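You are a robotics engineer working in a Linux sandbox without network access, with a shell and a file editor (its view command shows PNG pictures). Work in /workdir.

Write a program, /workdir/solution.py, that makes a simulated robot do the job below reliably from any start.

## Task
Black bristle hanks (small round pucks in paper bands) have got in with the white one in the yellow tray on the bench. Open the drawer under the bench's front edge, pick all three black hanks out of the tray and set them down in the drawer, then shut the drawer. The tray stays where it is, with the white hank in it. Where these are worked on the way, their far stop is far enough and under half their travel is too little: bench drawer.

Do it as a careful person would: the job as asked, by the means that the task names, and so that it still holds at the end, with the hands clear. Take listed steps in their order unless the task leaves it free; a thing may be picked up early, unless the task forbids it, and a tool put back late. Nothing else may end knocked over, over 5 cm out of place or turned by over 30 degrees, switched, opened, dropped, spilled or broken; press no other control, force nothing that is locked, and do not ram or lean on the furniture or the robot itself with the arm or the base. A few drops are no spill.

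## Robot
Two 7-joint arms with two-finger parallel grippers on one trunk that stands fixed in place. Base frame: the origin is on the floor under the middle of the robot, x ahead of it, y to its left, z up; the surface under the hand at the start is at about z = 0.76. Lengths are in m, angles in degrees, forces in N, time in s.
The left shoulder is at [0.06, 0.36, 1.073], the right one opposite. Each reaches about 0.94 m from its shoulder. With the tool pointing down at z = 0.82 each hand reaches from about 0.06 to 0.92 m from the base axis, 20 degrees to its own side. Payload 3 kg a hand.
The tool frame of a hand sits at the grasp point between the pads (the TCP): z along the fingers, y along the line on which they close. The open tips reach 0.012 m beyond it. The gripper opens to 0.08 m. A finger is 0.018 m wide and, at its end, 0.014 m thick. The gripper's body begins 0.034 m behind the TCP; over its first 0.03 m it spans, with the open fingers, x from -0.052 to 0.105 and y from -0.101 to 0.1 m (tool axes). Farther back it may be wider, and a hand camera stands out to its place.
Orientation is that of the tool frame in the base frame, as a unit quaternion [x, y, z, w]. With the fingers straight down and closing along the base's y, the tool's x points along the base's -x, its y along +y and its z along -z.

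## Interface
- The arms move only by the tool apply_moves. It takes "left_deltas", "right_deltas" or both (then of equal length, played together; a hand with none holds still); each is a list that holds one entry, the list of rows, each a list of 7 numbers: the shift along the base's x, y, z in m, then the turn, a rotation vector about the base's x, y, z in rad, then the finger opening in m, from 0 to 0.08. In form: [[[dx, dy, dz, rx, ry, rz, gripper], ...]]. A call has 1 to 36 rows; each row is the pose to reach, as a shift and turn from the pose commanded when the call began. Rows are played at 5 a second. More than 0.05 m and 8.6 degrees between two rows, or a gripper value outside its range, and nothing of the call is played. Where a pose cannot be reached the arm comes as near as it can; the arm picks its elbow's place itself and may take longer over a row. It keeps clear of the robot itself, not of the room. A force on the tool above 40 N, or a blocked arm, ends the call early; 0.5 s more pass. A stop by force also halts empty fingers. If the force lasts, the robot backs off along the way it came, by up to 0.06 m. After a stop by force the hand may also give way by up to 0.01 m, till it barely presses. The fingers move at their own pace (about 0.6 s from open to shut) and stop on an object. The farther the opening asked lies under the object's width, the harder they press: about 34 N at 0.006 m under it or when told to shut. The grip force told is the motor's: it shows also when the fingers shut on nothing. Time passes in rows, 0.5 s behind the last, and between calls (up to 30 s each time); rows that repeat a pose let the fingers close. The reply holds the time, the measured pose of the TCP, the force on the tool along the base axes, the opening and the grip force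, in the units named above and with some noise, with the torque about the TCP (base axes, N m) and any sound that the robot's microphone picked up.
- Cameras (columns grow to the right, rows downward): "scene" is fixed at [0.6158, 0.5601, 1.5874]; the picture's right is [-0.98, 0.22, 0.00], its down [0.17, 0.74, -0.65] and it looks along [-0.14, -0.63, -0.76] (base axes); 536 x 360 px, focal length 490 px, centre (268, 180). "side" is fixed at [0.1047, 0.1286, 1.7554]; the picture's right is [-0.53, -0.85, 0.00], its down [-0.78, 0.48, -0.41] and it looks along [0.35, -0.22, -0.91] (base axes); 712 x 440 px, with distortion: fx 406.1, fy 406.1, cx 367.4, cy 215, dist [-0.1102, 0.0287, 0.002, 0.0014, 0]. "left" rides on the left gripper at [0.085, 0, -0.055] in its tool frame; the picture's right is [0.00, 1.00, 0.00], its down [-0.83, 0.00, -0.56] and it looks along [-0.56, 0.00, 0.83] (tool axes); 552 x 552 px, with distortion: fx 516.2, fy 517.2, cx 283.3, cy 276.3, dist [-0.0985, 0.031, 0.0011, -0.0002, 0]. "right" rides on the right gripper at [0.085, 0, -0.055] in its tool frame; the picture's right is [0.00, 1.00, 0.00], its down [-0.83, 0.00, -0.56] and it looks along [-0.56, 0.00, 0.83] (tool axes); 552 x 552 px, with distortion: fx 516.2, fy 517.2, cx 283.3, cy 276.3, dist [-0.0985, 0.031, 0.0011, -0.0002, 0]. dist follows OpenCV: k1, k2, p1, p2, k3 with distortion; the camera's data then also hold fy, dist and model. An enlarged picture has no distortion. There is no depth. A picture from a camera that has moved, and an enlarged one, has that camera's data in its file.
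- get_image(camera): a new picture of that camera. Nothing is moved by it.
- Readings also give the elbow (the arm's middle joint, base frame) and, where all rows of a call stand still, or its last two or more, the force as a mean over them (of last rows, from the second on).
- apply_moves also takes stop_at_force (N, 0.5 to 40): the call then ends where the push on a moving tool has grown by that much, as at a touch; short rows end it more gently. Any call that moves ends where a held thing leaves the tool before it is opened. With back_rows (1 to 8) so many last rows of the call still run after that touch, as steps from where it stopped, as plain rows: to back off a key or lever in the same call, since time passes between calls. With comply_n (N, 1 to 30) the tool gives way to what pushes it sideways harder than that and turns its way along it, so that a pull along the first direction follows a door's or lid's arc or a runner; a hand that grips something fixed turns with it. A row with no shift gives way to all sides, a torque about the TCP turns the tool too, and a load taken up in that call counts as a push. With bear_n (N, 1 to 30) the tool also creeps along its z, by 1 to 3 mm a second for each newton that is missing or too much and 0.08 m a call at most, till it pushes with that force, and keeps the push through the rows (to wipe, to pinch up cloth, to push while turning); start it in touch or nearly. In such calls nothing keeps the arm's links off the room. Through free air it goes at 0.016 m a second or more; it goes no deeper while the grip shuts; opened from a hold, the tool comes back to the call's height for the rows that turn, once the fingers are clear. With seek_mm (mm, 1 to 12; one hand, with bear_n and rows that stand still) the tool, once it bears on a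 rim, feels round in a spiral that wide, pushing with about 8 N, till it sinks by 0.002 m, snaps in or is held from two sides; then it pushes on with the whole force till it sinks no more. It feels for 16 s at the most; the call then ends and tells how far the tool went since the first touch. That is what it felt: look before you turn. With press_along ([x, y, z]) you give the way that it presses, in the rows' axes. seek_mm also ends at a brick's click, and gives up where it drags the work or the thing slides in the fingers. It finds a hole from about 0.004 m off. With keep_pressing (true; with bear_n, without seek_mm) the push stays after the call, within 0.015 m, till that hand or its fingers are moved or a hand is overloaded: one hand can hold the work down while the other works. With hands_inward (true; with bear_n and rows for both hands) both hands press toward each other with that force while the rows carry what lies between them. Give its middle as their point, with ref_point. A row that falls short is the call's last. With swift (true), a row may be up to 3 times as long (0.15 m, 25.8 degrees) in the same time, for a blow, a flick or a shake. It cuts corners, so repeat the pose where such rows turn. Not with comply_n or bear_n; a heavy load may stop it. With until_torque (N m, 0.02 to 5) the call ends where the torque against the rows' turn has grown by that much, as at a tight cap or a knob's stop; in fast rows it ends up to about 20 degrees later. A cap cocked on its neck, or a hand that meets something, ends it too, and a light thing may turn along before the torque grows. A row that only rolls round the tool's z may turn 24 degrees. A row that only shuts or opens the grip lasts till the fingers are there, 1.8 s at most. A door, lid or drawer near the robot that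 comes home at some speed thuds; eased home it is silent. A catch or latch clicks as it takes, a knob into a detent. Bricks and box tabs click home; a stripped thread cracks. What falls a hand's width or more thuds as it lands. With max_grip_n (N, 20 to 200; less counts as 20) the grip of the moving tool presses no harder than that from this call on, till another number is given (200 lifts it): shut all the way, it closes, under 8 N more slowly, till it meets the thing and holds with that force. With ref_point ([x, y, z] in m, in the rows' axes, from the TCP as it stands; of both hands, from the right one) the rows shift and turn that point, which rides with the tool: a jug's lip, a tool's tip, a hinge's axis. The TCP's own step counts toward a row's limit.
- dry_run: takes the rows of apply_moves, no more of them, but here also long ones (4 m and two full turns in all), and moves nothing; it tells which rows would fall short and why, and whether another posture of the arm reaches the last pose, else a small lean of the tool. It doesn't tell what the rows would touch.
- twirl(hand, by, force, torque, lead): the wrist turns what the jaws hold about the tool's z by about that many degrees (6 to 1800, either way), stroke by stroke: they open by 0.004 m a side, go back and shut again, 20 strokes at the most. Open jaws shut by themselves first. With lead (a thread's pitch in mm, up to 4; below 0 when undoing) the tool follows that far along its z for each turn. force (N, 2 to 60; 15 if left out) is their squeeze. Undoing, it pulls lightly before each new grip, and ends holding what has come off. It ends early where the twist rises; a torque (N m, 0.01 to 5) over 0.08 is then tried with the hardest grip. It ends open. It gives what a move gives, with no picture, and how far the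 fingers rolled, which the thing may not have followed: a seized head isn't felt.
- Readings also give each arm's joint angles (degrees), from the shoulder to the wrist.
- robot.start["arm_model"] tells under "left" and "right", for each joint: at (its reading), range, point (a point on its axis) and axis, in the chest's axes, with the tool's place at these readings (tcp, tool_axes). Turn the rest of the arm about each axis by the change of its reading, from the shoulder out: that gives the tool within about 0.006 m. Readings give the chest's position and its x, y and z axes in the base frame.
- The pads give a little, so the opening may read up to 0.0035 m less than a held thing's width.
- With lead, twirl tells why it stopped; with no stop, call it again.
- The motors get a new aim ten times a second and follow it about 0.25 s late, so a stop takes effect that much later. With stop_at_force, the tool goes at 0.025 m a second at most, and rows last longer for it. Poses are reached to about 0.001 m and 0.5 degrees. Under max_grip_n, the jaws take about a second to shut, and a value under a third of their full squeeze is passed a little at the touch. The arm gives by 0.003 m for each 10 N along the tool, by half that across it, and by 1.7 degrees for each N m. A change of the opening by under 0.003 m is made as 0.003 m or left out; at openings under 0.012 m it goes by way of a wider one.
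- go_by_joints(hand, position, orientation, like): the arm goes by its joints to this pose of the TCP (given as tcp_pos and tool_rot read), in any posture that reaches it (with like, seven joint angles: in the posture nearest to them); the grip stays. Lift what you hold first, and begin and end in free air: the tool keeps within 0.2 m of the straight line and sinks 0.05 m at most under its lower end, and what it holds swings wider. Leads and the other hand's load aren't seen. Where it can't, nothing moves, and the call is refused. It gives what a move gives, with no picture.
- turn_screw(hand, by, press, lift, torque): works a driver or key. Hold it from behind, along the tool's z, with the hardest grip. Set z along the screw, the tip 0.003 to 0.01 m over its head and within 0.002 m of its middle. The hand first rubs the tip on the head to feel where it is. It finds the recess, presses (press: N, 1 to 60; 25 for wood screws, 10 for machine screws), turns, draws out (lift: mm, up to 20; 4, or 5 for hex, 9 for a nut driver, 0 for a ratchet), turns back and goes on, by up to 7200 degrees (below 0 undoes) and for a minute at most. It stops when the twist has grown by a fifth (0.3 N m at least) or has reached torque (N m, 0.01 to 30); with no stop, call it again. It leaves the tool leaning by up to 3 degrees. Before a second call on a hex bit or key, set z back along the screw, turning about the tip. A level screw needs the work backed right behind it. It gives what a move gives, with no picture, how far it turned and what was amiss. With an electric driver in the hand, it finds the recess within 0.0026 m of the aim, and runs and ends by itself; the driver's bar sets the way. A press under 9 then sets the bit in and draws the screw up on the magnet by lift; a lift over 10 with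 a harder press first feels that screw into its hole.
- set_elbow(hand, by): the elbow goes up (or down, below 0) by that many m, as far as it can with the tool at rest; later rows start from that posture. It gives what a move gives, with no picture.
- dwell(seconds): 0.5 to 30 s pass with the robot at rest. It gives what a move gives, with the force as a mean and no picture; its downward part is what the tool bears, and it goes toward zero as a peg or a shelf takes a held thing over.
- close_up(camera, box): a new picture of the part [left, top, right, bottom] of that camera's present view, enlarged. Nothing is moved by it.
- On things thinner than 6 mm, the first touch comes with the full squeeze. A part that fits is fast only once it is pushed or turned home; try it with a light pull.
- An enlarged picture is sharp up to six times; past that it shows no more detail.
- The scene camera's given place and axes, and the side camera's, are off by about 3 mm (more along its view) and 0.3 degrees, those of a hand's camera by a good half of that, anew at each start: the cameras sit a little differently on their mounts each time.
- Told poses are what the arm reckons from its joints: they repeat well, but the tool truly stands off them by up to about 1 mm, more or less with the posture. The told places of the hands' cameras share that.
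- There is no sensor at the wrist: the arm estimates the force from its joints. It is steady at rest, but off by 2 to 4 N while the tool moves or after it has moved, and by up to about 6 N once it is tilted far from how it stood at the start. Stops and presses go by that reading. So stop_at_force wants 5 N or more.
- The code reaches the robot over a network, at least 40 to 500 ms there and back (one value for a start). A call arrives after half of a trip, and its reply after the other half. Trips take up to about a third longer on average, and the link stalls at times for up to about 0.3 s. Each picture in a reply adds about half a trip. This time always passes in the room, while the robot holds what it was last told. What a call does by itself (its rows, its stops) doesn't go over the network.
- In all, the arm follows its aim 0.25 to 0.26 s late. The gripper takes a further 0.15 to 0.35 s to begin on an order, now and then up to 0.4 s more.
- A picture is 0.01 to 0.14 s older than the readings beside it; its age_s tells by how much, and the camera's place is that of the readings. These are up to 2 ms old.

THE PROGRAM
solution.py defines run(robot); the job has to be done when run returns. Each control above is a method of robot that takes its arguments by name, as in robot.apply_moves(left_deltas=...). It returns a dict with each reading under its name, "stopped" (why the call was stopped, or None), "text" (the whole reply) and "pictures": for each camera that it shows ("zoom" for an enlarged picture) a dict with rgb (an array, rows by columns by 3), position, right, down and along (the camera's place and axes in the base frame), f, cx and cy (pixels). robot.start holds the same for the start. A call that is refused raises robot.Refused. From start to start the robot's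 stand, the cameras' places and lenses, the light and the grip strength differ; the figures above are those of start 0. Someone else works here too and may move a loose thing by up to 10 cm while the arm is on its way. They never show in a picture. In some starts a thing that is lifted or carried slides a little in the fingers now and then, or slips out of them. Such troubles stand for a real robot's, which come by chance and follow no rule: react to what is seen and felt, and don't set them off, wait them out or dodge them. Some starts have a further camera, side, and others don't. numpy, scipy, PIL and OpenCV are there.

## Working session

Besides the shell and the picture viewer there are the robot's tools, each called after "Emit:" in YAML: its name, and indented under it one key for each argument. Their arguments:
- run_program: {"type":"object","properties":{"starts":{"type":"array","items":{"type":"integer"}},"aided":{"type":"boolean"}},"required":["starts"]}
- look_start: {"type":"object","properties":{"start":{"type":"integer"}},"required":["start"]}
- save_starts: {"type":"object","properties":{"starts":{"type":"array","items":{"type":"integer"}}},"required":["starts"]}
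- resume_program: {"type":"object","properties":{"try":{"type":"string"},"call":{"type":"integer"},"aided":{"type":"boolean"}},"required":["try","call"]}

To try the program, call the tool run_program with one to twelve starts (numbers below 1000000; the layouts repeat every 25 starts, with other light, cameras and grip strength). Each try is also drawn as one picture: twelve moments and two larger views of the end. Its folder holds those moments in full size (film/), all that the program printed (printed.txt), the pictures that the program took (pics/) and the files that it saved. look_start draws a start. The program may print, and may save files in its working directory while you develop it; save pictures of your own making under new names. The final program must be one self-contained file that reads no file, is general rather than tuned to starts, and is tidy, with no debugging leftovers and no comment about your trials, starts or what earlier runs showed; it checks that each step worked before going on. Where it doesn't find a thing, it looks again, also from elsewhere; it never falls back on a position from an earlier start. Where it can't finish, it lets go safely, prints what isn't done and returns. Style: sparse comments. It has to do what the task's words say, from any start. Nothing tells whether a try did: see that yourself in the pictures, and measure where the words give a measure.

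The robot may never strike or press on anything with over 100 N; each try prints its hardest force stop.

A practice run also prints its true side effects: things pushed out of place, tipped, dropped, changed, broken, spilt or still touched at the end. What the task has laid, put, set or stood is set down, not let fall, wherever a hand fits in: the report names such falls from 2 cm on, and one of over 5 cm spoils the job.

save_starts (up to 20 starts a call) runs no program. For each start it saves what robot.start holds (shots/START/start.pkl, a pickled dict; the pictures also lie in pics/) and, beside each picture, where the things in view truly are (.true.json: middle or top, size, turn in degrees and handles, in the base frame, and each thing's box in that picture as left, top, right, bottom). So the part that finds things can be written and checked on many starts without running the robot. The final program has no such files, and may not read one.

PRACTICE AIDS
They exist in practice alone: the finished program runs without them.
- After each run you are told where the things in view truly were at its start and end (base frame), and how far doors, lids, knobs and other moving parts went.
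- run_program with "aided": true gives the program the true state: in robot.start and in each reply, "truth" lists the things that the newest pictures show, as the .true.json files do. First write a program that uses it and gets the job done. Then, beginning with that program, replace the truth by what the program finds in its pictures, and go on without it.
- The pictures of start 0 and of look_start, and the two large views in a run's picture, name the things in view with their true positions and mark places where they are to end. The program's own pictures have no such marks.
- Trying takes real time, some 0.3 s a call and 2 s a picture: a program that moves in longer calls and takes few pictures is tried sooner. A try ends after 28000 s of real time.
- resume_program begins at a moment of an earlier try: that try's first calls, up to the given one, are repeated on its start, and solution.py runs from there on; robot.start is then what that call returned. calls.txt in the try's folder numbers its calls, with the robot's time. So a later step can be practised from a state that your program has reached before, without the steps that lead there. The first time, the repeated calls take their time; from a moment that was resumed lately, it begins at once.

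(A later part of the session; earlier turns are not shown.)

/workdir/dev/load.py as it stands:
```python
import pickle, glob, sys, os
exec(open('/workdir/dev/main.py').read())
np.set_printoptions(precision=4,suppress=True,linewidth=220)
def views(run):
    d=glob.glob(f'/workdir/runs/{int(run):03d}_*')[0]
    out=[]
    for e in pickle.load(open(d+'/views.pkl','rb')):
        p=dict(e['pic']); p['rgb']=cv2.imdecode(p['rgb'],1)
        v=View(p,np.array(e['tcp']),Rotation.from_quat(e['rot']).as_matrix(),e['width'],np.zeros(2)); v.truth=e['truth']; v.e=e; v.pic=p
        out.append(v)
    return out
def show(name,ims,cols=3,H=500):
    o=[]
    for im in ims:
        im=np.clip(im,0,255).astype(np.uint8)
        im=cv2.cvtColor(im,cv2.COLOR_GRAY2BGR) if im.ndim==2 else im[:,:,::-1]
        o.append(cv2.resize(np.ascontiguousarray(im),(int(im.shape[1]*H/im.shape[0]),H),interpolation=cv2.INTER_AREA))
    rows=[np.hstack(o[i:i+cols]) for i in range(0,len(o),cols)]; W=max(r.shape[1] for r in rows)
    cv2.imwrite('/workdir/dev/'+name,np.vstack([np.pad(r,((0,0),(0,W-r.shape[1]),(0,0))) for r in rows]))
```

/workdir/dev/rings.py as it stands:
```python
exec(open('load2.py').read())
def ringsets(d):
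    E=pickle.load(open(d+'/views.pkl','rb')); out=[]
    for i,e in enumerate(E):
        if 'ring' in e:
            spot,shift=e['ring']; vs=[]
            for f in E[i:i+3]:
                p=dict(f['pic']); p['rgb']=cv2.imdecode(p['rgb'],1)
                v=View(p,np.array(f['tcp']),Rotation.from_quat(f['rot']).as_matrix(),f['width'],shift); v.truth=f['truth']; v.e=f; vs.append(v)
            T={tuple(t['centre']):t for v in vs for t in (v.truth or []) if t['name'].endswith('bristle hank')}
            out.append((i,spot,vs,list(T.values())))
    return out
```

```bash
cd /workdir/dev; sed -n 420,1100p main.py
```

```text
    """The bench's front edge as a point and a yaw: the long straight step from dark to bright."""
    points = patch(centre, half, 0.25, BENCH_Z)
    rgb, seen = view.sample(points)
    rise = cv2.Sobel(cv2.GaussianBlur(rgb.mean(-1), (9, 5), 0), cv2.CV_32F, 0, 1, scale=1 / 8) * shrink(seen, 9)
    crest = (rise > 3) & (rise == cv2.dilate(rise, np.ones((7, 1), np.uint8)))
    if crest.sum() < 150:
        return None
    x, y, weight = *(points[crest] - centre)[:, :2].T, rise[crest]
    bins, slopes = np.arange(-0.4, 0.4, 0.002), np.linspace(-0.4, 0.4, 161)
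    votes = np.array([np.convolve(np.histogram(x - s * y, bins, weights=weight)[0], (1, 1), "same") for s in slopes])
    i, j = np.unravel_index(votes.argmax(), votes.shape)
    close = np.abs(x - slopes[i] * y - bins[j]) < 0.003
    if close.sum() < 150:
        return None
    offset, slope = robust_fit(np.c_[np.ones(close.sum()), y[close]], x[close], (bins[j], slopes[i]), (0.002, 0.001))
    return np.array([centre[0] + offset, centre[1], BENCH_Z]), -np.degrees(np.arctan(slope))


def find_bar(view, centre, yaw, half):
    """The middle of the handle's bar on the level of `centre`: a short, thin, bright ridge."""
    points = patch(centre, half + 0.01, 0.35, centre[2], yaw)
    rgb, seen = view.sample(points)
    light = blur(tones(rgb)[..., 0], 1.0)
    ridge = (light - np.maximum(np.roll(light, 9, 0), np.roll(light, -9, 0))) * shrink(seen, 21)
    ridge[:10] = ridge[-10:] = 0
    runs_on = np.maximum(cv2.blur(ridge, (25, 1)), 0)
    score = cv2.erode(ridge, np.ones((1, 71), np.uint8)) - np.roll(runs_on, 100, 1) - np.roll(runs_on, -100, 1)
    i, j = np.unravel_index(score.argmax(), score.shape)
    if score[i, j] < 0.2:
        return None
    breaks = np.flatnonzero(ridge[i] < 0.3 * score[i, j])
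    left, right = breaks[breaks < j].max(), breaks[breaks > j].min()
    if not 75 < right - left < 170 or not seen[i, max(left - 12, 0):right + 12].all():
        return None
    j = (left + right) // 2
    profile = light[i - 10:i + 11, j - 30:j + 31].mean(1)
    floor = max(profile[:10].min(), profile[11:].min())
    solid = np.clip((profile - floor) / (0.5 * (profile.max() - floor)), 0, 1)
    return points[i, j] + heading(yaw)[:, 0] * 0.001 * np.average(np.arange(-10, 11), weights=solid)


def find_drawer(view, centre, half):
    """The shut drawer, by its handle just before the bench's edge."""
    edge = find_edge(view, centre, half)
    if edge is None:
        return None
    point, yaw = edge
    inward = heading(yaw)[:, 0]
    bar = find_bar(view, point - 0.04 * inward - BENCH_TOP * UP, yaw, 0.04)
    return None if bar is None else Drawer(bar, yaw, (point - bar) @ inward)


def find_clutter(view, drawer):
    """Whatever hides the drawer's wooden floor, as blocks."""
    middle, half = (BOX_INSIDE + drawer.bare) / 2, (drawer.bare - BOX_INSIDE) / 2
    points = patch(drawer.at(middle), half, BOX_HALF_WIDTH, drawer.floor + HANK_H / 2, drawer.yaw)
    rgb, seen = view.sample(points)
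    tone = blur(tones(rgb), 1.5)
    wood = np.median(tone[seen], 0)
    other = seen & ((tone[..., 2] < 0.55 * wood[2]) | (tone[..., 0] < wood[0] - 1.0))
    count, labels, stats, _ = cv2.connectedComponentsWithStats(other.astype(np.uint8))
    blocks = []
    for label in 1 + np.flatnonzero(stats[1:, cv2.CC_STAT_AREA] > 120):
        centre, size, angle = cv2.minAreaRect(points[labels == label][:, :2].astype(np.float32))
        corner = min(size) / 3
        blocks.append(Block(np.array(centre), drawer.floor + HANK_H, np.array(size) / 2 - corner, angle, corner))
    return blocks


def nearest(hanks, point, within):
    distances = [np.linalg.norm(hank.middle - point) for hank in hanks]
    return hanks[np.argmin(distances)] if hanks and min(distances) < within else None


# ---------------------------------------------------------------- moving

class Arm:
    """One arm. Its attitudes are (yaw, tilt, lean) in degrees."""

    def __init__(self, robot, name):
        self.robot, self.name = robot, name
        self.side = 1 if name == "left" else -1
        self.reply = robot.start
        self.opening = min(self.width, WIDE)
        self.shoulder = np.add(robot.start["arm_model"][name]["point"][1], robot.start["chest position"])
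        self.camera_shift = None

    @property
    def tcp(self):
        return np.array(self.reply[self.name + "_tcp_pos"], float)

    @property
    def rot(self):
        return Rotation.from_quat(self.reply[self.name + "_tool_rot"]).as_matrix()

    @property
    def width(self):
        return self.reply[self.name + "_width"]

    @property
    def holding(self):
        return self.width > 0.02 and self.reply[self.name + "_grip_force"] > 5

    @property
    def angles(self):
        """The present attitude, its yaw unwrapped to the range of the last joint."""
        yaw, pitch, lean = Rotation.from_matrix(self.rot @ POINTING_DOWN).as_euler("ZYX", degrees=True)
        return np.array([-self.side * ((115 - self.side * yaw) % 360 - 115), -pitch, lean])

    def yaws(self, step):
        return -self.side * np.arange(-70.0, 201.0, step)

    def spare_reach(self, tcps, rots):
        axis = rots[..., 2]
        to_shoulder = self.shoulder - tcps + WRIST_BACK * axis
        along = (to_shoulder * axis).sum(-1)
        across = np.linalg.norm(to_shoulder - along[..., None] * axis, axis=-1)
        return ARM_REACH - np.hypot(along, across - WRIST_OUT)

    def drawn_in(self, tcp, rot):
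        """The pose, moved toward the shoulder as far as it is out of reach."""
        lacking = max(0.005 - self.spare_reach(tcp, rot), 0)
        return tcp + lacking * unit((self.shoulder - tcp) * (1, 1, 0)), rot

    def play(self, poses, **options):
        back = self.rot.T
        rows = [[*(tcp - self.tcp).tolist(), *Rotation.from_matrix(rot @ back).as_rotvec().tolist(), self.opening]
                for tcp, rot in poses]
        try:
            self.reply = self.robot.apply_moves(**{self.name + "_deltas": [rows]}, **options)
        except self.robot.Refused as refusal:
            raise Trouble(f"a move was refused: {refusal}") from None
        return self.reply["stopped"]

    def push(self, target, angles=None, speed=0.15, **options):
        """Go straight toward a pose, easing in and out; tells what stopped the hand, if anything."""
        start, first = self.tcp, self.angles
        shift, turn = target - start, np.zeros(3) if angles is None else np.subtract(angles, first)
        length = max(np.linalg.norm(shift) / (0.2 * speed), np.abs(turn).sum() / 7.5)
        count = int(np.ceil(length)) + 2
        steps = np.minimum(np.minimum(np.arange(count), np.arange(count)[::-1]) + 1, 3)
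        shares = np.cumsum(steps) / steps.sum()
        poses = [self.drawn_in(start + s * shift, attitude(*(first + s * turn))) for s in shares]
        poses.append(poses[-1])
        for k in range(0, len(poses), 36):
            stopped = self.play(poses[k:k + 36], **options)
            if stopped:
                return stopped
        return None

    def move(self, target, angles=None, exact=True, **options):
        """As push, but nothing may stop the hand, and it has to arrive."""
        stopped = self.push(target, angles, **options)
        if stopped:
            raise Trouble(stopped)
        turned = 0 if angles is None else Rotation.from_matrix(self.rot.T @ attitude(*angles)).magnitude()
        if exact and (np.linalg.norm(self.tcp - target) > 0.005 or turned > np.radians(3)):
            raise Trouble(f"the {self.name} hand fell short of {np.round(target, 3)}")

    def rise(self, z=TRAVEL_Z):
        if self.tcp[2] < z - 0.005:
            self.move(np.append(self.tcp[:2], z), speed=0.12)

    def travel(self, target, angles, opening, exact=True):
        """Go to a free pose by way of a height that clears everything on the bench."""
        self.rise()
        self.opening = opening
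        self.move(np.append(target[:2], max(target[2], TRAVEL_Z)), angles, exact, speed=0.2)
        if target[2] < TRAVEL_Z:
            self.move(target, angles)

    def raise_elbow(self):
        """Turning the hand far can swing the elbow out, toward postures that block low reaches."""
        if abs(self.reply[self.name + "_joint angles"][2]) > 35 and self.tcp[2] > TRAVEL_Z + 0.05:
            with suppress(self.robot.Refused):
                self.reply = self.robot.go_by_joints(hand=self.name, position=self.tcp.tolist(), like=ELBOW_UP,
                                                     orientation=self.reply[self.name + "_tool_rot"])
            print("   elbow", self.reply[self.name + "_joint angles"], self.tcp)  #DEV

    def set_fingers(self, opening, **options):
        self.opening = opening
        self.play([(self.tcp, self.rot)] * 3, **options)
        return self.width

    def park(self):
        self.travel(np.array([0.40, 0.42 * self.side, BENCH_Z + 0.28]), (0, 0, 0), WIDE, exact=False)

    def look(self):
        picture = self.robot.get_image(camera=self.name)["pictures"][self.name]
        shift = np.zeros(2) if self.camera_shift is None else self.camera_shift
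        return View(picture, self.tcp, self.rot, self.width, shift)

    def look_from(self, eye, yaw=0.0, tilt=0.0):
        """A picture with the camera at the given place, or as near as it comes."""
        self.travel(eye - attitude(yaw, tilt) @ CAMERA_AT, (yaw, tilt, 0), WIDE, exact=False)
        self.raise_elbow()
        return self.look()

    def look_round(self, spot):
        """Three pictures of a spot from directions that lie well apart, within the arm's reach."""
        yaw, tilt, _ = lattice(self.yaws(10), np.arange(-MAX_TILT, 1, 4), (0,)).T
        rots = attitude(yaw, tilt)
        sights = rots @ CAMERA_ALONG
        eyes = spot - 0.34 * sights
        tcps = eyes - rots @ CAMERA_AT
        good = np.flatnonzero((self.spare_reach(tcps, rots) > 0.02) & (tcps[:, 2] > TRAVEL_Z))
        if len(good) < 3:
            return []
        trios = np.sort(np.random.default_rng(0).choice(good, (5000, 3)))
        apart = np.linalg.norm(sights[trios] - sights[np.roll(trios, 1, 1)], axis=-1).min(1)
        best = (np.minimum(apart, 0.6) - 0.3 * sights[trios, 2].max(1) + 5e-4 * tilt[trios].sum(1)).argmax()
        return [self.look_from(eyes[k], yaw[k], tilt[k]) for k in trios[best]] if apart[best] > 0.3 else []


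# ---------------------------------------------------------------- planning

@dataclass
class Grasp:
    """A hank held across its diameter; `offset` is its middle in the tool frame, and it is level at tilt `level`."""
    arm: Arm
    middle: np.ndarray
    yaw: float
    tilt: float
    offset: np.ndarray
    level: float
    room: float
    merit: float

    @property
    def angles(self):
        return self.yaw, self.tilt, 0

    @property
    def tcp(self):
        return self.middle - attitude(*self.angles) @ self.offset

    @property
    def sag(self):
        """How far the hank hangs below the TCP."""
        return self.tcp[2] - self.middle[2] + half_height(attitude(0, self.tilt - self.level)[:, 2])


def likeness(arm, middles, yaws, failed):
    """How many of the failed poses each of these resembles."""
    return sum((np.linalg.norm(middles - pose.middle, axis=-1) < 0.025) * (np.abs(yaws - pose.yaw) < 25)
               for pose in failed if pose.arm is arm)


def plan_grasp(arm, hank, blocks, failed):
    """The reachable grasp that keeps the hand farthest from the blocks, or None."""
    yaw, tilt, rise = lattice(arm.yaws(5), np.arange(-MAX_TILT, MAX_TILT + 1, 4), (0.003, 0.006, 0.009)).T
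    rots = attitude(yaw, tilt)
    tcps = hank.middle + rise[:, None] * hank.axis - PAD_MIDDLE * rots[..., 2]
    ahead, askew, upward = (hank.axis @ heading(yaw[:, None])).T
    level = (tilt + np.degrees(np.arctan2(ahead, upward)) + 90) % 180 - 90
    keep = (arm.spare_reach(tcps, rots) > 0.008) & (np.abs(askew) < 0.2) & (np.abs(level) < MAX_TILT + 45)
    if not keep.any():
        return None
    room = np.full(len(keep), -1.0)
    room[keep] = clearance(hand_points(HANK_GAP), tcps[keep], rots[keep], blocks)
    merit = (np.minimum(room, 0.008) - 0.25 * rise - 5e-5 * (np.abs(tilt) + np.abs(level)) - 8e-6 * np.abs(yaw)
             - 0.01 * np.abs(askew) - 1e-4 * np.maximum(np.abs(level) - MAX_TILT, 0)
             - 0.004 * likeness(arm, hank.middle, yaw, failed))
    k = merit.argmax()
    return Grasp(arm, hank.middle, yaw[k], tilt[k], (hank.middle - tcps[k]) @ rots[k], level[k], room[k], merit[k])


def plan_set_down(grasp, drawer, blocks, failed):
    """The same hold, as near level as may be, at a roomy place in the drawer that leaves its middle free."""
    x, y, yaw = lattice(np.arange(BOX_INSIDE + 0.04, drawer.bare - 0.035, 0.01), np.arange(-0.15, 0.151, 0.015),
                        grasp.arm.yaws(15)).T
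    tilt = np.clip(grasp.level, -MAX_TILT, MAX_TILT)
    height = half_height(attitude(0, tilt - grasp.level)[:, 2])
    spots = drawer.at(z=BOX_FLOOR) + np.c_[x, y, 0 * x] @ heading(drawer.yaw).T
    middles, rots = spots + height * UP, attitude(yaw, tilt)
    room = np.minimum(clearance(hand_points(RELEASE_GAP)[::3], middles - rots @ grasp.offset, rots, blocks),
                      np.min([block.distance(spots) for block in blocks], 0) - HANK_R - (height - HANK_H / 2))
    merit = np.minimum(room, 0.012) + 0.03 * np.abs(y) - 0.02 * x - 2e-5 * np.abs(yaw)
    k = (merit - 0.006 * likeness(grasp.arm, middles, yaw, failed) - (room < 0.003)).argmax()
    print("   set-down", np.round(middles[k], 3), yaw[k], "room", round(room[k], 4), "tilt", tilt)  #DEV
    if room[k] < 0.003:
        raise Trouble("there is no room for a hank in the drawer")
    return replace(grasp, middle=middles[k], yaw=yaw[k], tilt=tilt)


def plan_nudge(arm, hank, blocks):
    """Where and how shut fingertips bear on a hemmed-in hank, and the short way they draw it."""
    ways = 0.025 * spokes_about(UP, 24)
    if hank.axis[2] < 0.4:
        ways = 0.025 * unit(hank.axis * (1, 1, 0)) * [[-1], [1]]
    stops = hank.middle + np.multiply.outer((0.4, 1.0), ways)
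    room = np.min([block.distance(stops) for block in blocks if block.top > hank.floor + 0.01], 0)
    way = ways[(room[1] + 2 * np.minimum(room[0], HANK_R)).argmax()]
    yaw, tilt, _ = lattice(arm.yaws(15), np.arange(-MAX_TILT, MAX_TILT + 1, 8), (0,)).T
    rots = attitude(yaw, tilt)
    tcps = np.append(hank.middle[:2], hank.peak) - FINGER_TIP * rots[..., 2]
    room = np.min([np.minimum(clearance(hand_points(0.0), at, rots, blocks), arm.spare_reach(at, rots))
                   for at in (tcps, tcps + way)], 0)
    k = (np.minimum(room, 0.008) - 1e-4 * np.abs(tilt) - 8e-6 * np.abs(yaw)).argmax()
    print("   nudge", np.round(way, 3), yaw[k], tilt[k], "room", room[k])  #DEV
    if room[k] < 0.002:
        raise Trouble("no finger gets at the hank")
    return tcps[k], (yaw[k], tilt[k], 0), way


# ---------------------------------------------------------------- the job

class Job:
    def __init__(self, robot):
        self.robot = robot
< truncated lines 311-351 >
...ddle + HANK_H / 2 * UP, hank.floor + HANK_H) - HANK_H / 2 * UP
        return hanks

    def calibrate(self):
        """A camera's mount error turns with the hand, so opposite looks at one hank reveal it."""
        arm = self.arm
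        arm.camera_shift = np.zeros(2)
        for _ in range(3):
            hank = nearest(self.survey(), arm.shoulder, 1.2)
            if hank is None:
                continue
            looks = []
            for yaw in (40, -140, 40):
                arm.move(hank.middle + 0.085 * UP, (yaw * arm.side, 0, 0), exact=False, speed=0.2)
                seen = nearest(self.flat_hanks(arm.look(), hank.middle, 0.07), hank.middle, 0.015)
                if seen is None:
                    break
                looks.append((seen.middle[:2], arm.rot[:2, :2]))
            if len(looks) == 3 and gap(looks[0][0], looks[2][0]) < 0.0015:
                (a, rot_a), (b, rot_b), _ = looks
                arm.camera_shift = np.linalg.solve(rot_a - rot_b, b - a)
                print("   camera shift", arm.name, np.round(arm.camera_shift * 1000, 1))  #DEV
                return

    def locate_drawer(self):
        """Find the bench's edge and the handle before it, then measure both from right above."""
        for back, aside in ((0.2, 0), (0.3, 0), (0.2, -0.2), (0.2, 0.2), (0.1, 0)):
            guess = self.tray.centre + (-back, aside, 0)
            rough = find_drawer(self.arm.look_from(guess + 0.34 * UP, tilt=-28), guess, 0.15)
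            if rough:
                view = self.arm.look_from(rough.at(0.01, 0, 0.31), rough.yaw, -28)
                self.drawer = find_drawer(view, rough.home, 0.08)
                print("   drawer", rough, self.drawer)  #DEV
                if self.drawer and gap(self.drawer.home, rough.home) < 0.01:
                    return
        raise Trouble("the drawer's handle was not found")

    def see_drawer(self):
        """Measure how far out the drawer is; gives the picture, which shows its inside."""
        drawer = self.drawer
        for ahead, aside, height in ((0.0, 0.0, 0.42), (-0.04, 0.04, 0.44), (0.04, -0.04, 0.38)):
            eye = drawer.at(min(0.4 * drawer.out + ahead, drawer.bare), aside, height)
            view = self.arm.look_from(eye, drawer.yaw, -24)
            inward = heading(drawer.yaw)[:, 0]
            bar = find_bar(view, drawer.home - 0.125 * inward, drawer.yaw, 0.14)
            if bar is not None and abs((bar - drawer.home) @ heading(drawer.yaw)[:, 1]) < 0.02:
                drawer.out = (drawer.home - bar) @ inward
                print("   drawer out", round(drawer.out, 4))  #DEV
                return view
        raise Trouble("the drawer's handle is out of sight")

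    def slide_by_handle(self, out):
        """Grip the bar slantwise, clear of the bench's edge, and slide the drawer to `out`."""
        arm, drawer = self.arm, self.drawer
        angles = (drawer.yaw - 90 * arm.side, 0, 52 * arm.side)
        axis, inward = attitude(*angles)[:, 2], heading(drawer.yaw)[:, 0]
        hold = drawer.at() - PAD_MIDDLE * axis
        arm.travel(hold - 0.028 * axis + 0.03 * UP, angles, BAR_GAP)
        try:
            arm.move(hold - 0.028 * axis, stop_at_force=12)
            arm.move(hold, stop_at_force=10)
            if not 0.005 < arm.set_fingers(0.0, max_grip_n=20, comply_n=6) < 0.016:
                raise Trouble("the fingers missed the handle")
            start = arm.tcp
            arm.push(start + (drawer.out - max(out, 0.008)) * inward, stop_at_force=25)
            if out == 0:
                arm.push(arm.tcp + 0.014 * inward, speed=0.003, stop_at_force=10)
            drawer.out -= (arm.tcp - start) @ inward
        finally:
            arm.set_fingers(BAR_GAP)
            arm.push(arm.tcp - 0.028 * axis, speed=0.06)
            arm.rise()

    def slide_by_front(self, out):
        """Slide the drawer with shut fingertips on its front; the bar is too near the robot out here."""
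        arm, drawer = self.arm, self.drawer
        pulling, inward = out > drawer.out, heading(drawer.yaw)[:, 0]
        face, side = (BOX_INSIDE, 1) if pulling else (PANEL_OUTSIDE, -1)
        touch = drawer.at(face + side * 0.009, 0, BOX_TOP - 0.008)
        off = side * 0.012 * inward
        arm.travel(touch + off + 0.04 * UP, (drawer.yaw if pulling else drawer.yaw - 180 * arm.side, 0, 0), 0.0)
        try:
            arm.move(touch + off, stop_at_force=10)
            arm.push(touch + (drawer.out - out) * inward, stop_at_force=25)
            drawer.out -= (arm.tcp - touch) @ inward
            arm.push(arm.tcp + off, speed=0.05)
        finally:
            arm.rise()

    def open_drawer(self):
        for _ in range(5):
            if self.drawer.out > FULL_OUT - 0.025:
                return
            try:
                if self.drawer.out < HALF_OUT - 0.02:
                    self.slide_by_handle(HALF_OUT)
                else:
                    self.slide_by_front(FULL_OUT)
            except Trouble as trouble:
                print("Opening the drawer:", trouble)
            self.see_drawer()
        if self.drawer.out < FULL_OUT - 0.05:
            raise Trouble("the drawer did not open far enough")

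    def shut_drawer(self):
        self.see_drawer()
        for _ in range(5):
            try:
                if self.drawer.out > HALF_OUT + 0.008:
                    self.slide_by_front(HALF_OUT - 0.01)
                else:
                    self.slide_by_handle(0)
            except Trouble as trouble:
                print("Shutting the drawer:", trouble)
            self.see_drawer()
            if self.drawer.out < 0.003:
                return
        raise Trouble("the drawer did not shut")

    @property
    def blacks(self):
        return [hank for hank in self.hanks if hank.black]

    def stored(self, hank):
        return hank.flat and hank.floor == self.drawer.floor

    def obstacles(self, but=None):
        blocks = self.tray.blocks() + self.drawer.blocks() + [h.block() for h in self.hanks if h is not but]
        if but is None:
            return blocks + self.clutter
        floor = Block(but.middle, but.floor - 0.005, (0.3, 0.3))
        return blocks + [floor] + [block for block in self.clutter if block.distance(but.middle) > 0.015]

    def take_stock(self):
        """Find all hanks; look harder after a mishap, and while a black one is unaccounted for."""
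        drawer = self.drawer
        view = self.see_drawer()
        if drawer.out < FULL_OUT - 0.035:
            self.open_drawer()
            view = self.see_drawer()
        self.clutter = find_clutter(view, drawer)
        self.hanks = [h for h in self.flat_hanks(view, drawer.at(0.17), 0.22) if drawer.holds(h.middle)]
        self.hanks += self.survey()
        spots = [self.tray.centre + (x, y, 0) for x, y in ((0, 0), (-0.15, 0), (-0.15, -0.18), (-0.15, 0.18))]
        spots += [drawer.at(0.16, y, BOX_FLOOR) for y in (-0.09, 0.09)]
        origin = self.tray.centre if self.mishap is None else self.mishap
        for spot in sorted(spots, key=lambda spot: gap(spot, origin)):
            if self.mishap is None and len(self.blacks) >= WANTED:
                break
            self.inspect(spot)
            self.mishap = None
        print("   hanks", [(np.round(h.middle, 4).tolist(), round(float(h.contrast), 2), *([] if h.flat else [np.round(h.axis, 2).tolist()])) for h in self.hanks])  #DEV

    def inspect(self, spot):
        """Look at a spot from three sides; what that shows of hanks that don't lie flat overrules other sightings."""
        views = self.arm.look_round(spot)
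        if not views:
            return
        print("   inspect", spot, len(self.robot.log) - 3); self.robot.log[-3]["ring"] = spot, self.arm.camera_shift  #DEV
        for hank in find_any_hanks(views, spot, 0.15):
            hank.settle(self.floor_under(hank.middle))
            print("      found", np.round(hank.middle, 4), np.round(hank.axis, 2), "score %.2f contrast %.2f" % (hank.score, hank.contrast))  #DEV
            twin = nearest(self.hanks, hank.middle, 0.008 if hank.flat else 0.025)
            if twin is None or not hank.flat:
                self.hanks = [h for h in self.hanks if h is not twin] + [hank]

    def choose_grasp(self, hanks):
        """The next hank and how to take it: strays first, then the nearest, with the arm at work if that will do."""
        options = []
        for arm in sorted(self.arms, key=lambda a: a is not self.arm):
            for hank in sorted(hanks, key=lambda h: (h.flat, h.middle[0])):
                grasp = plan_grasp(arm, hank, self.obstacles(but=hank), self.failed)
                if grasp and grasp.room > 0.003:
                    return hank, grasp
                if grasp:
                    options.append((hank, grasp))
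        if not options:
            raise Trouble("no black hank is within reach")
        return max(options, key=lambda option: option[1].merit + 0.002 * (option[1].arm is self.arm))

    def confirm(self, hank):
        """The hank's middle by a close look, if that finds things as they were."""
        view = self.arm.look()
        close = self.flat_hanks(view, hank.middle, 0.12)
        if hank.flat:
            seen = nearest(close, hank.middle, 0.008)
            middle = seen.middle if seen and seen.contrast < 0.2 else None
        else:
            score, middle, _ = refine_pose([view], hank.middle[None], hank.axis[None])
            print("   confirm", round(score, 2), np.round(middle - hank.middle, 4))  #DEV
            middle = hank.middle if score > 0.5 and gap(middle, hank.middle) < 0.01 else None
        unknown = [h for h in close if nearest(self.hanks, h.middle, 0.01) is None]
        if middle is None or (unknown and all(h.flat for h in self.hanks)):
            raise Trouble("the hanks are no longer as they were seen")
        return middle

    def pick(self, hank, grasp):
        arm = self.arm
        arm.travel(grasp.tcp + 0.07 * UP, grasp.angles, HANK_GAP)
        grasp.middle = self.confirm(hank)
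        arm.move(grasp.tcp + 0.045 * UP, grasp.angles)
        arm.move(grasp.tcp, grasp.angles, stop_at_force=9)
        if not 0.046 < arm.set_fingers(0.0, max_grip_n=35) < 0.06:
            raise Trouble("the fingers did not close on a hank")

    def nudge(self, hank):
        """Draw a hank out of a corner with the fingertips on its top."""
        arm = self.arm
        touch, angles, way = plan_nudge(arm, hank, self.obstacles(but=hank))
        arm.travel(touch + 0.02 * UP, angles, 0.0)
        if not arm.push(touch - 0.008 * UP, stop_at_force=5):
            raise Trouble("the fingertips met no hank")
        arm.push(arm.tcp + way, speed=0.02, bear_n=4, press_along=[0, 0, -1])

    def carry(self, target, angles, **options):
        stopped = self.arm.push(target, angles, **options)
        if not self.arm.holding:
            raise Slip("the hank slipped out of the fingers")
        if stopped or np.linalg.norm(self.arm.tcp - target) > 0.005:
            raise Trouble(stopped or "the hand fell short")

    def set_down(self, grasp, place):
        """Carry the hank over everything to its place, lower it until it bears, and only then let go."""
        arm = self.arm
        height = max(TRAY_RIM, *(hank.peak for hank in self.hanks)) + 0.015 + max(grasp.sag, place.sag)
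        self.carry(np.append(arm.tcp[:2], height), None, speed=0.08)
        self.carry(np.append(place.tcp[:2], height), place.angles)
        self.carry(place.tcp + 0.055 * UP, place.angles, speed=0.1)
        self.carry(place.tcp + 0.016 * UP, place.angles, stop_at_force=10)
        touched = arm.push(place.tcp - 0.016 * UP, place.angles, speed=0.008, stop_at_force=6)
        print("   touch at", np.round(arm.tcp - place.tcp, 4))  #DEV
        if not touched:
            raise Trouble("the hank met no floor")
        self.release()

    def release(self):
        self.arm.set_fingers(RELEASE_GAP)
        self.arm.move(self.arm.tcp + 0.035 * UP, speed=0.06)

    def move_hank(self, hank, grasp):
        """One try at one hank; where it can't be set down, it goes back to where it stood."""
        doing, place = grasp, plan_set_down(grasp, self.drawer, self.obstacles(), self.failed)
        try:
            if grasp.room < 0.001:
                return self.nudge(hank)
            self.pick(hank, grasp)
            doing = place
            self.set_down(grasp, place)
        except Trouble as trouble:
            print("Moving a hank:", trouble)
            self.mishap = self.arm.tcp
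            if not isinstance(trouble, Slip):
                self.failed.append(doing)
            if doing is place and self.arm.holding:
                with suppress(Slip):
                    self.set_down(place, grasp)
            elif self.arm.opening < HANK_GAP and self.arm.width > 0.02:
                self.arm.set_fingers(HANK_GAP)

    def move_hanks(self):
        for _ in range(6 * WANTED):
            self.take_stock()
            loose = [hank for hank in self.blacks if not self.stored(hank)]
            if not loose:
                break
            hank, grasp = self.choose_grasp(loose)
            print("   grasp", grasp.arm.name, grasp.yaw, grasp.tilt, round(grasp.level), "room", grasp.room)  #DEV
            if grasp.arm is self.arm:
                self.move_hank(hank, grasp)
            else:
                self.use(grasp.arm)
        count = sum(map(self.stored, self.blacks))
        if count < WANTED:
            raise Trouble(f"only {count} of {WANTED} are seen lying in the drawer")
        if not any(hank.floor == TRAY_FLOOR and not hank.black for hank in self.hanks):
            print("The white hank is not seen in the tray.")

    def get_ready(self):
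        """Take the arm that is nearer to the black hanks, and find the drawer with it."""
        self.arms[1].park()
        spots = [h.middle for h in self.survey() if h.black] or [self.tray.centre]
        self.use(min(self.arms, key=lambda arm: max(gap(spot, arm.shoulder) for spot in spots)))
        self.locate_drawer()

    def withdraw(self):
        """Leave nothing in the fingers and the hand clear of everything."""
        if self.arm.holding:
            self.arm.push(self.arm.tcp - 0.2 * UP, stop_at_force=6)
            self.release()
        self.arm.park()


def attempt(step, what):
    try:
        step()
    except Trouble as trouble:
        print(f"Not done: {what}: {trouble}.")
        return False
    return True


def run(robot):
    job = Job(robot)
    if not attempt(job.get_ready, "anything of the job"):
        attempt(job.withdraw, "clearing the hand")
        return
    if not attempt(job.open_drawer, "opening the drawer and moving the black hanks") or \
            not attempt(job.move_hanks, "moving all black hanks into the drawer"):
        attempt(job.withdraw, "clearing the hand")
    attempt(job.shut_drawer, "shutting the drawer")
    attempt(job.withdraw, "clearing the hand")
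```

```bash
cd /workdir/dev; cat alt.py; echo ------; cat exp3.py; echo ------; cat wrap.py; echo -----; cat lg.sh; echo ----; cat t7.py
```

```text
def outline_scores(views, middles, axes, blurred):
    spokes, total = spokes_about(axes, 24), 0
    for view in views:
        sight = view.eye - middles
        face = HANK_H / 2 * axes * np.sign((axes * sight).sum(-1, keepdims=True))
        flank = HANK_R * unit(np.cross(axes, sight))[:, None]
        seam = middles[:, None] + face[:, None] * np.linspace(-0.6, 0.6, 4)[:, None]
        curves = ((middles + face)[:, None] + HANK_TOP_R * spokes, (middles - 0.8 * face)[:, None] + HANK_R * spokes, seam - flank, seam + flank)
        pixels = [view.project(curve).astype(np.float32) for curve in curves]
        course = unit(np.hstack([np.gradient(p, axis=1) for p in pixels]) + 1e-6) @ (1j, 1)
        edges = cv2.remap(view.edges[blurred], np.hstack(pixels), None, cv2.INTER_LINEAR) @ (1, -1j)
        fit = -(edges * course ** 2).real
        shown = np.ones(fit.shape); shown[:, 24:48] = (spokes * sight[:, None]).sum(-1) > HANK_R
        along = (course * course[:, -1:].conj()).real ** 2
        total += np.minimum(*((fit * w * shown).sum(1) / (w * shown).sum(1) for w in (along, 1 - along)))
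    return total / len(views)
import inspect as _i
src=open('main.py').read(); a=src.index('def find_any_hanks'); exec(src[a:src.index('def find_tray')].replace('score > 0.62','score > 0.35'))
------

_set_down = Job.set_down
KINDS = ['drop', 'drop', 'tilt_tray', 'tilt_tray', 'tilt_strip', 'tilt_drawer', 'corner', 'hank', 'rim']
def set_down(self, grasp, place):
    if not hasattr(self, 'rng'):
        self.rng = np.random.default_rng(int(self.robot.start['right_tcp_pos'][0]*1e4)+int(self.robot.start['left_tcp_pos'][1]*1e4)); self.left = 6; self.last = False
    rng, arm, c = self.rng, self.arm, self.tray.centre
    if self.left == 0 or not grasp.level == grasp.tilt or (self.last and rng.random() < 0.15):
        self.last = False
        return _set_down(self, grasp, place)
    self.left -= 1; self.last = True
    kind = rng.choice(KINDS)
    height = max(TRAY_RIM, *(h.peak for h in self.hanks)) + 0.015 + grasp.sag
    arm.move(np.append(arm.tcp[:2], height + (0.03 if 'tilt' in kind else 0)))
    others = [h for h in self.hanks if gap(h.middle, grasp.middle) > 0.02 and h.floor == TRAY_FLOOR]
    if kind == 'drop':
        f = rng.uniform(0, 0.75); d = np.append(place.tcp[:2], height) - arm.tcp
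        arm.move(arm.tcp + f * d, exact=False); arm.opening = 0.066
        arm.push(arm.tcp + 0.4 * d)
    else:
        if kind == 'tilt_tray': p = c[:2] + (rng.uniform(-0.075, 0.02), rng.uniform(-0.06, 0.06))
        if kind == 'tilt_strip': p = c[:2] + (rng.uniform(-0.18, -0.14), rng.uniform(-0.12, 0.08))
        if kind == 'tilt_drawer': p = self.drawer.at(rng.uniform(0.12, 0.19), rng.uniform(-0.12, 0.12))[:2]
        if kind == 'corner': p = c[:2] + (-0.078, 0.063 * rng.choice([-1, 1]))
        if kind == 'rim': p = c[:2] + (-0.11 + rng.uniform(-0.01, 0.024), rng.uniform(-0.06, 0.06))
        if kind == 'hank':
            a = rng.uniform(0, 6.28); p = others[rng.integers(len(others))].middle[:2] + rng.uniform(0.01, 0.04) * np.array([np.cos(a), np.sin(a)]); p[0] = min(p[0], c[0] + 0.03)
        if 'tilt' in kind:
            arm.move(np.append(p, arm.tcp[2]), (rng.uniform(-70, 70), grasp.tilt - rng.uniform(60, 80), 0) if kind != 'tilt_tray' else (rng.uniform(110, 190) * -arm.side, grasp.tilt - rng.uniform(55, 75), 0), exact=False)
        else:
            arm.move(np.append(p, arm.tcp[2]), exact=False)
        arm.set_fingers(0.066)
    print(' drop', kind)
    arm.push(arm.tcp + 0.08 * UP)
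    raise Slip('deliberate')
Job.set_down = set_down
_inspect = Job.inspect; _any = find_any_hanks
def find_any_hanks(views, spot, half):
    T = list({tuple(t['centre']): t for e in ROBOT.log[-3:] for t in e['truth'] if t['name'].endswith('bristle hank')}.values())
    out = []
    for h in _any(views, spot, half):
        if any(np.linalg.norm(h.middle - t['centre']) < 0.012 for t in T): out.append(h)
        else: print(' FALSE', np.round(h.middle, 3), np.round(h.axis, 2), round(h.score, 2), round(h.contrast, 2))
    return out
def inspect(self, spot):
    global ROBOT
    ROBOT = self.robot
    return _inspect(self, spot)
Job.inspect = inspect
------


import pickle as _pickle, time as _time
_run = run
class _Spy:
    def __init__(s, robot):
        s._r = robot; s.start = robot.start; s.Refused = robot.Refused; s.last = robot.start; s.log = []; s.prev = {}; s.n = 0
    def __getattr__(s, name):
        f = getattr(s._r, name)
        def call(**kw):
            r = f(**kw); s.n += 1
            if 't' in r: s.last = r
            if name == 'apply_moves':
                h = 'left' if 'left_deltas' in kw else 'right'
                o = {k: v for k, v in kw.items() if 'deltas' not in k}
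                print(f"[{s.n}] t={r['t']} {h[0]} n={len(kw[h+'_deltas'][0])} {o} p={r[h+'_tcp_pos']} F={r[h+'_wrist_force']} w={r[h+'_width']} g={r[h+'_grip_force']} q={[int(x) for x in r[h+'_joint angles']]}", 'STOP '+str(r['stopped']) if r['stopped'] else '', *[f'{k}: {v}' for k, v in r.items() if 'sound' in k or 'short' in k or 'hear' in k])
            if name == 'get_image':
                h = kw['camera']
                print(f"[{s.n}] image {h} #{len(s.log)}")
                if h in ('left', 'right'):
                    p = dict(r['pictures'][h]); p['rgb'] = cv2.imencode('.png', p['rgb'])[1]
                    s.log.append(dict(pic=p, hand=h, tcp=s.last[h+'_tcp_pos'], rot=s.last[h+'_tool_rot'], width=s.last[h+'_width'], truth=r.get('truth')))
                if r.get('truth'):
                    cur = sorted((t['name'][:5], *t['centre'], t.get('tilt')) for t in r['truth'] if 'hank' in t['name'] or t['name'] == 'bench drawer')
                    new = [c for c in cur if c not in s.prev]
                    s.prev = set(cur) | set(s.prev)
                    if new: print('      truth', new)
            return r
        return call
_log = open('log.txt', 'w'); _print = print
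def print(*a):
    _print(*a, file=_log, flush=True)
    if not str(a[0]).startswith(("[", " ")) and "deliberate" not in str(a[-1]): _print(*a)
def run(robot):
    spy = _Spy(robot)
    try:
        _run(spy)
    finally:
        _pickle.dump(spy.log, open('views.pkl', 'wb'))
        print('cpu', round(_time.process_time(), 1))
-----
#!/bin/bash
grep -v '^\[.*\(image\|t=\)' ../runs/$1/log.txt | grep -v 'drawer out\|camera shift\|   drawer \|elbow\|FALSE\|found\|inspect\|deliberate' | sed "s/('brist[^)]*),\? \?//g; s/('bench[^)]*),\? \?//g; s/('yello[^)]*),\? \?//g; s/'black', //g; s/(\[[^]]*\], 0\.[0-9]*),\? \?//g; s/the force on the tool changed.*/force/; s/^ *//" | grep -v 'truth \[\]' | cut -c1-${2:-260}
----
exec(open('rings.py').read())
import time,multiprocessing as mp
if len(sys.argv)>2: exec(open(sys.argv[2]).read())
def job(d):
    out=[]; prev=[]
    for i,spot,vs,T in ringsets(d):
        key=[tuple(np.round(t['centre'],2)) for t in T if t['name'][0]=='b' and t['name'][1]=='l']+[tuple(np.round(spot,1))]
        if sorted(key) in prev: continue
        prev.append(sorted(key))
        t0=time.time(); H=find_any_hanks(vs,spot,0.15); dt=time.time()-t0
        for t in T:
            c=np.array(t['centre'])
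            if np.abs(c-spot)[:2].max()<0.13 and -0.01<c[2]-spot[2]<0.07:
                h=nearest(H,c,0.012); odd=5<t['tilt']<175 or (c[2]-spot[2])>0.025
                out.append(('odd' if odd else 'flat',t['name'][:5],d[-7:],i,np.round(c-spot,3),t['tilt'],None if h is None else (round(h.score,2),round(float(h.contrast),2),np.round((h.middle-c)*1000,1),round(np.degrees(np.arccos(h.axis[2])))),getattr(h,'info',0)))
        for h in H:
            if not any(np.linalg.norm(h.middle-t['centre'])<0.012 for t in T): out.append(('false','',d[-7:],i,np.round(h.middle,3),np.round(h.axis,2),(round(h.score,2),round(float(h.contrast),2)),getattr(h,'info',0)))
    return out
with mp.Pool(2) as p: R=sum(p.map(job,sum((folders(r) for r in sys.argv[1].split(',')),[]),1),[])
for r in R:
    if r[0]=='odd': print(*r)
for name in ('black','brist'):
    F=[r for r in R if r[0]=='flat' and r[1]==name]; ok=[r[6] for r in F if r[6]]
    print(name,'flat',len(F),'found',len(ok),'score',np.percentile([o[0] for o in ok],(0,10,50)),'contrast',np.percentile([o[1] for o in ok],(0,50,100)),'maxerr',np.abs([o[2] for o in ok]).max(0),'tilt',max(o[3] for o in ok))
    print('  missed',[(r[2][-2:],r[3],r[4].tolist()) for r in F if not r[6]][:8])
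F=sorted((r for r in R if r[0]=='false'),key=lambda r:-r[6][0]); print('false',len(F))
for r in F[:6]: print(*r)
```

```bash
cd /workdir/dev; sed -n 726,775p main.py; cat rings.py; cat load2.py; ls ../runs | tail -30
```

```text
class Job:
    def __init__(self, robot):
        self.robot = robot
        self.arms = [Arm(robot, "right"), Arm(robot, "left")]
        self.tray = None
        self.drawer = None
        self.hanks = []
        self.clutter = []
        self.failed = []
        self.mishap = None

    def use(self, arm):
        if arm is not self.arm:
            self.arm.park()
            self.arm = arm
        if arm.camera_shift is None:
            self.calibrate()

    def survey(self):
        """Find the tray, whole in the picture, and the hanks in and near it."""
        guess = self.tray.centre if self.tray else np.array([0.75, 0.0, BENCH_Z])
        elsewhere = [guess + (dx, dy, 0) for dx, dy in ((-0.1, 0), (-0.1, -0.2), (-0.1, 0.2), (-0.2, 0))]
        for attempt in range(7):
            view = self.arm.look_from(guess + (-0.19, 0, 0.33 + 0.015 * attempt))
            tray, whole = find_tray(view, guess)
            if whole:
                self.tray = tray
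                return self.flat_hanks(view, tray.centre, 0.28)
            if tray is None and not elsewhere:
                break
            guess = tray.centre if tray else elsewhere.pop(0)
        raise Trouble("the yellow tray was not found")

    def floor_under(self, point):
        if point[2] < BENCH_Z - 0.01:
            return self.drawer.floor
        return TRAY_FLOOR if self.tray.holds(point) else BENCH_Z

    def flat_hanks(self, view, spot, half):
        hanks = find_flat_hanks(view, spot, half, self.floor_under(spot))
        for hank in hanks:
            hank.floor = self.floor_under(hank.middle)
            hank.middle = view.at_height(hank.middle + HANK_H / 2 * UP, hank.floor + HANK_H) - HANK_H / 2 * UP
        return hanks

    def calibrate(self):
        """A camera's mount error turns with the hand, so opposite looks at one hank reveal it."""
        arm = self.arm
exec(open('load2.py').read())
def ringsets(d):
    E=pickle.load(open(d+'/views.pkl','rb')); out=[]
    for i,e in enumerate(E):
        if 'ring' in e:
            spot,shift=e['ring']; vs=[]
            for f in E[i:i+3]:
                p=dict(f['pic']); p['rgb']=cv2.imdecode(p['rgb'],1)
                v=View(p,np.array(f['tcp']),Rotation.from_quat(f['rot']).as_matrix(),f['width'],shift); v.truth=f['truth']; v.e=f; vs.append(v)
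            T={tuple(t['centre']):t for v in vs for t in (v.truth or []) if t['name'].endswith('bristle hank')}
            out.append((i,spot,vs,list(T.values())))
    return out
exec(open('/workdir/dev/load.py').read())
def folders(run):
    return sorted(glob.glob(f'/workdir/runs/{int(run):03d}_*'),key=lambda d:int(d.split('start')[1]))
def fviews(d):
    out=[]
    for e in pickle.load(open(d+'/views.pkl','rb')):
        p=dict(e['pic']); p['rgb']=cv2.imdecode(p['rgb'],1)
        sh=e.get('shift'); sh=np.zeros(2) if sh is None else sh
        v=View(p,np.array(e['tcp']),Rotation.from_quat(e['rot']).as_matrix(),e['width'],sh); v.truth=e['truth']; v.e=e; v.pic=p
        out.append(v)
    return out
010_start23
010_start24
010_start25
010_start26
010_start27
010_start28
011_start30
011_start31
011_start32
011_start33
011_start34
011_start35
011_start36
011_start37
012_start100
012_start101
012_start112
013_start0
013_start1
013_start12
014_start0
014_start12
015_start40
015_start41
016_start41
016_start42
016_start43
016_start44
016_start45
016_start51
```

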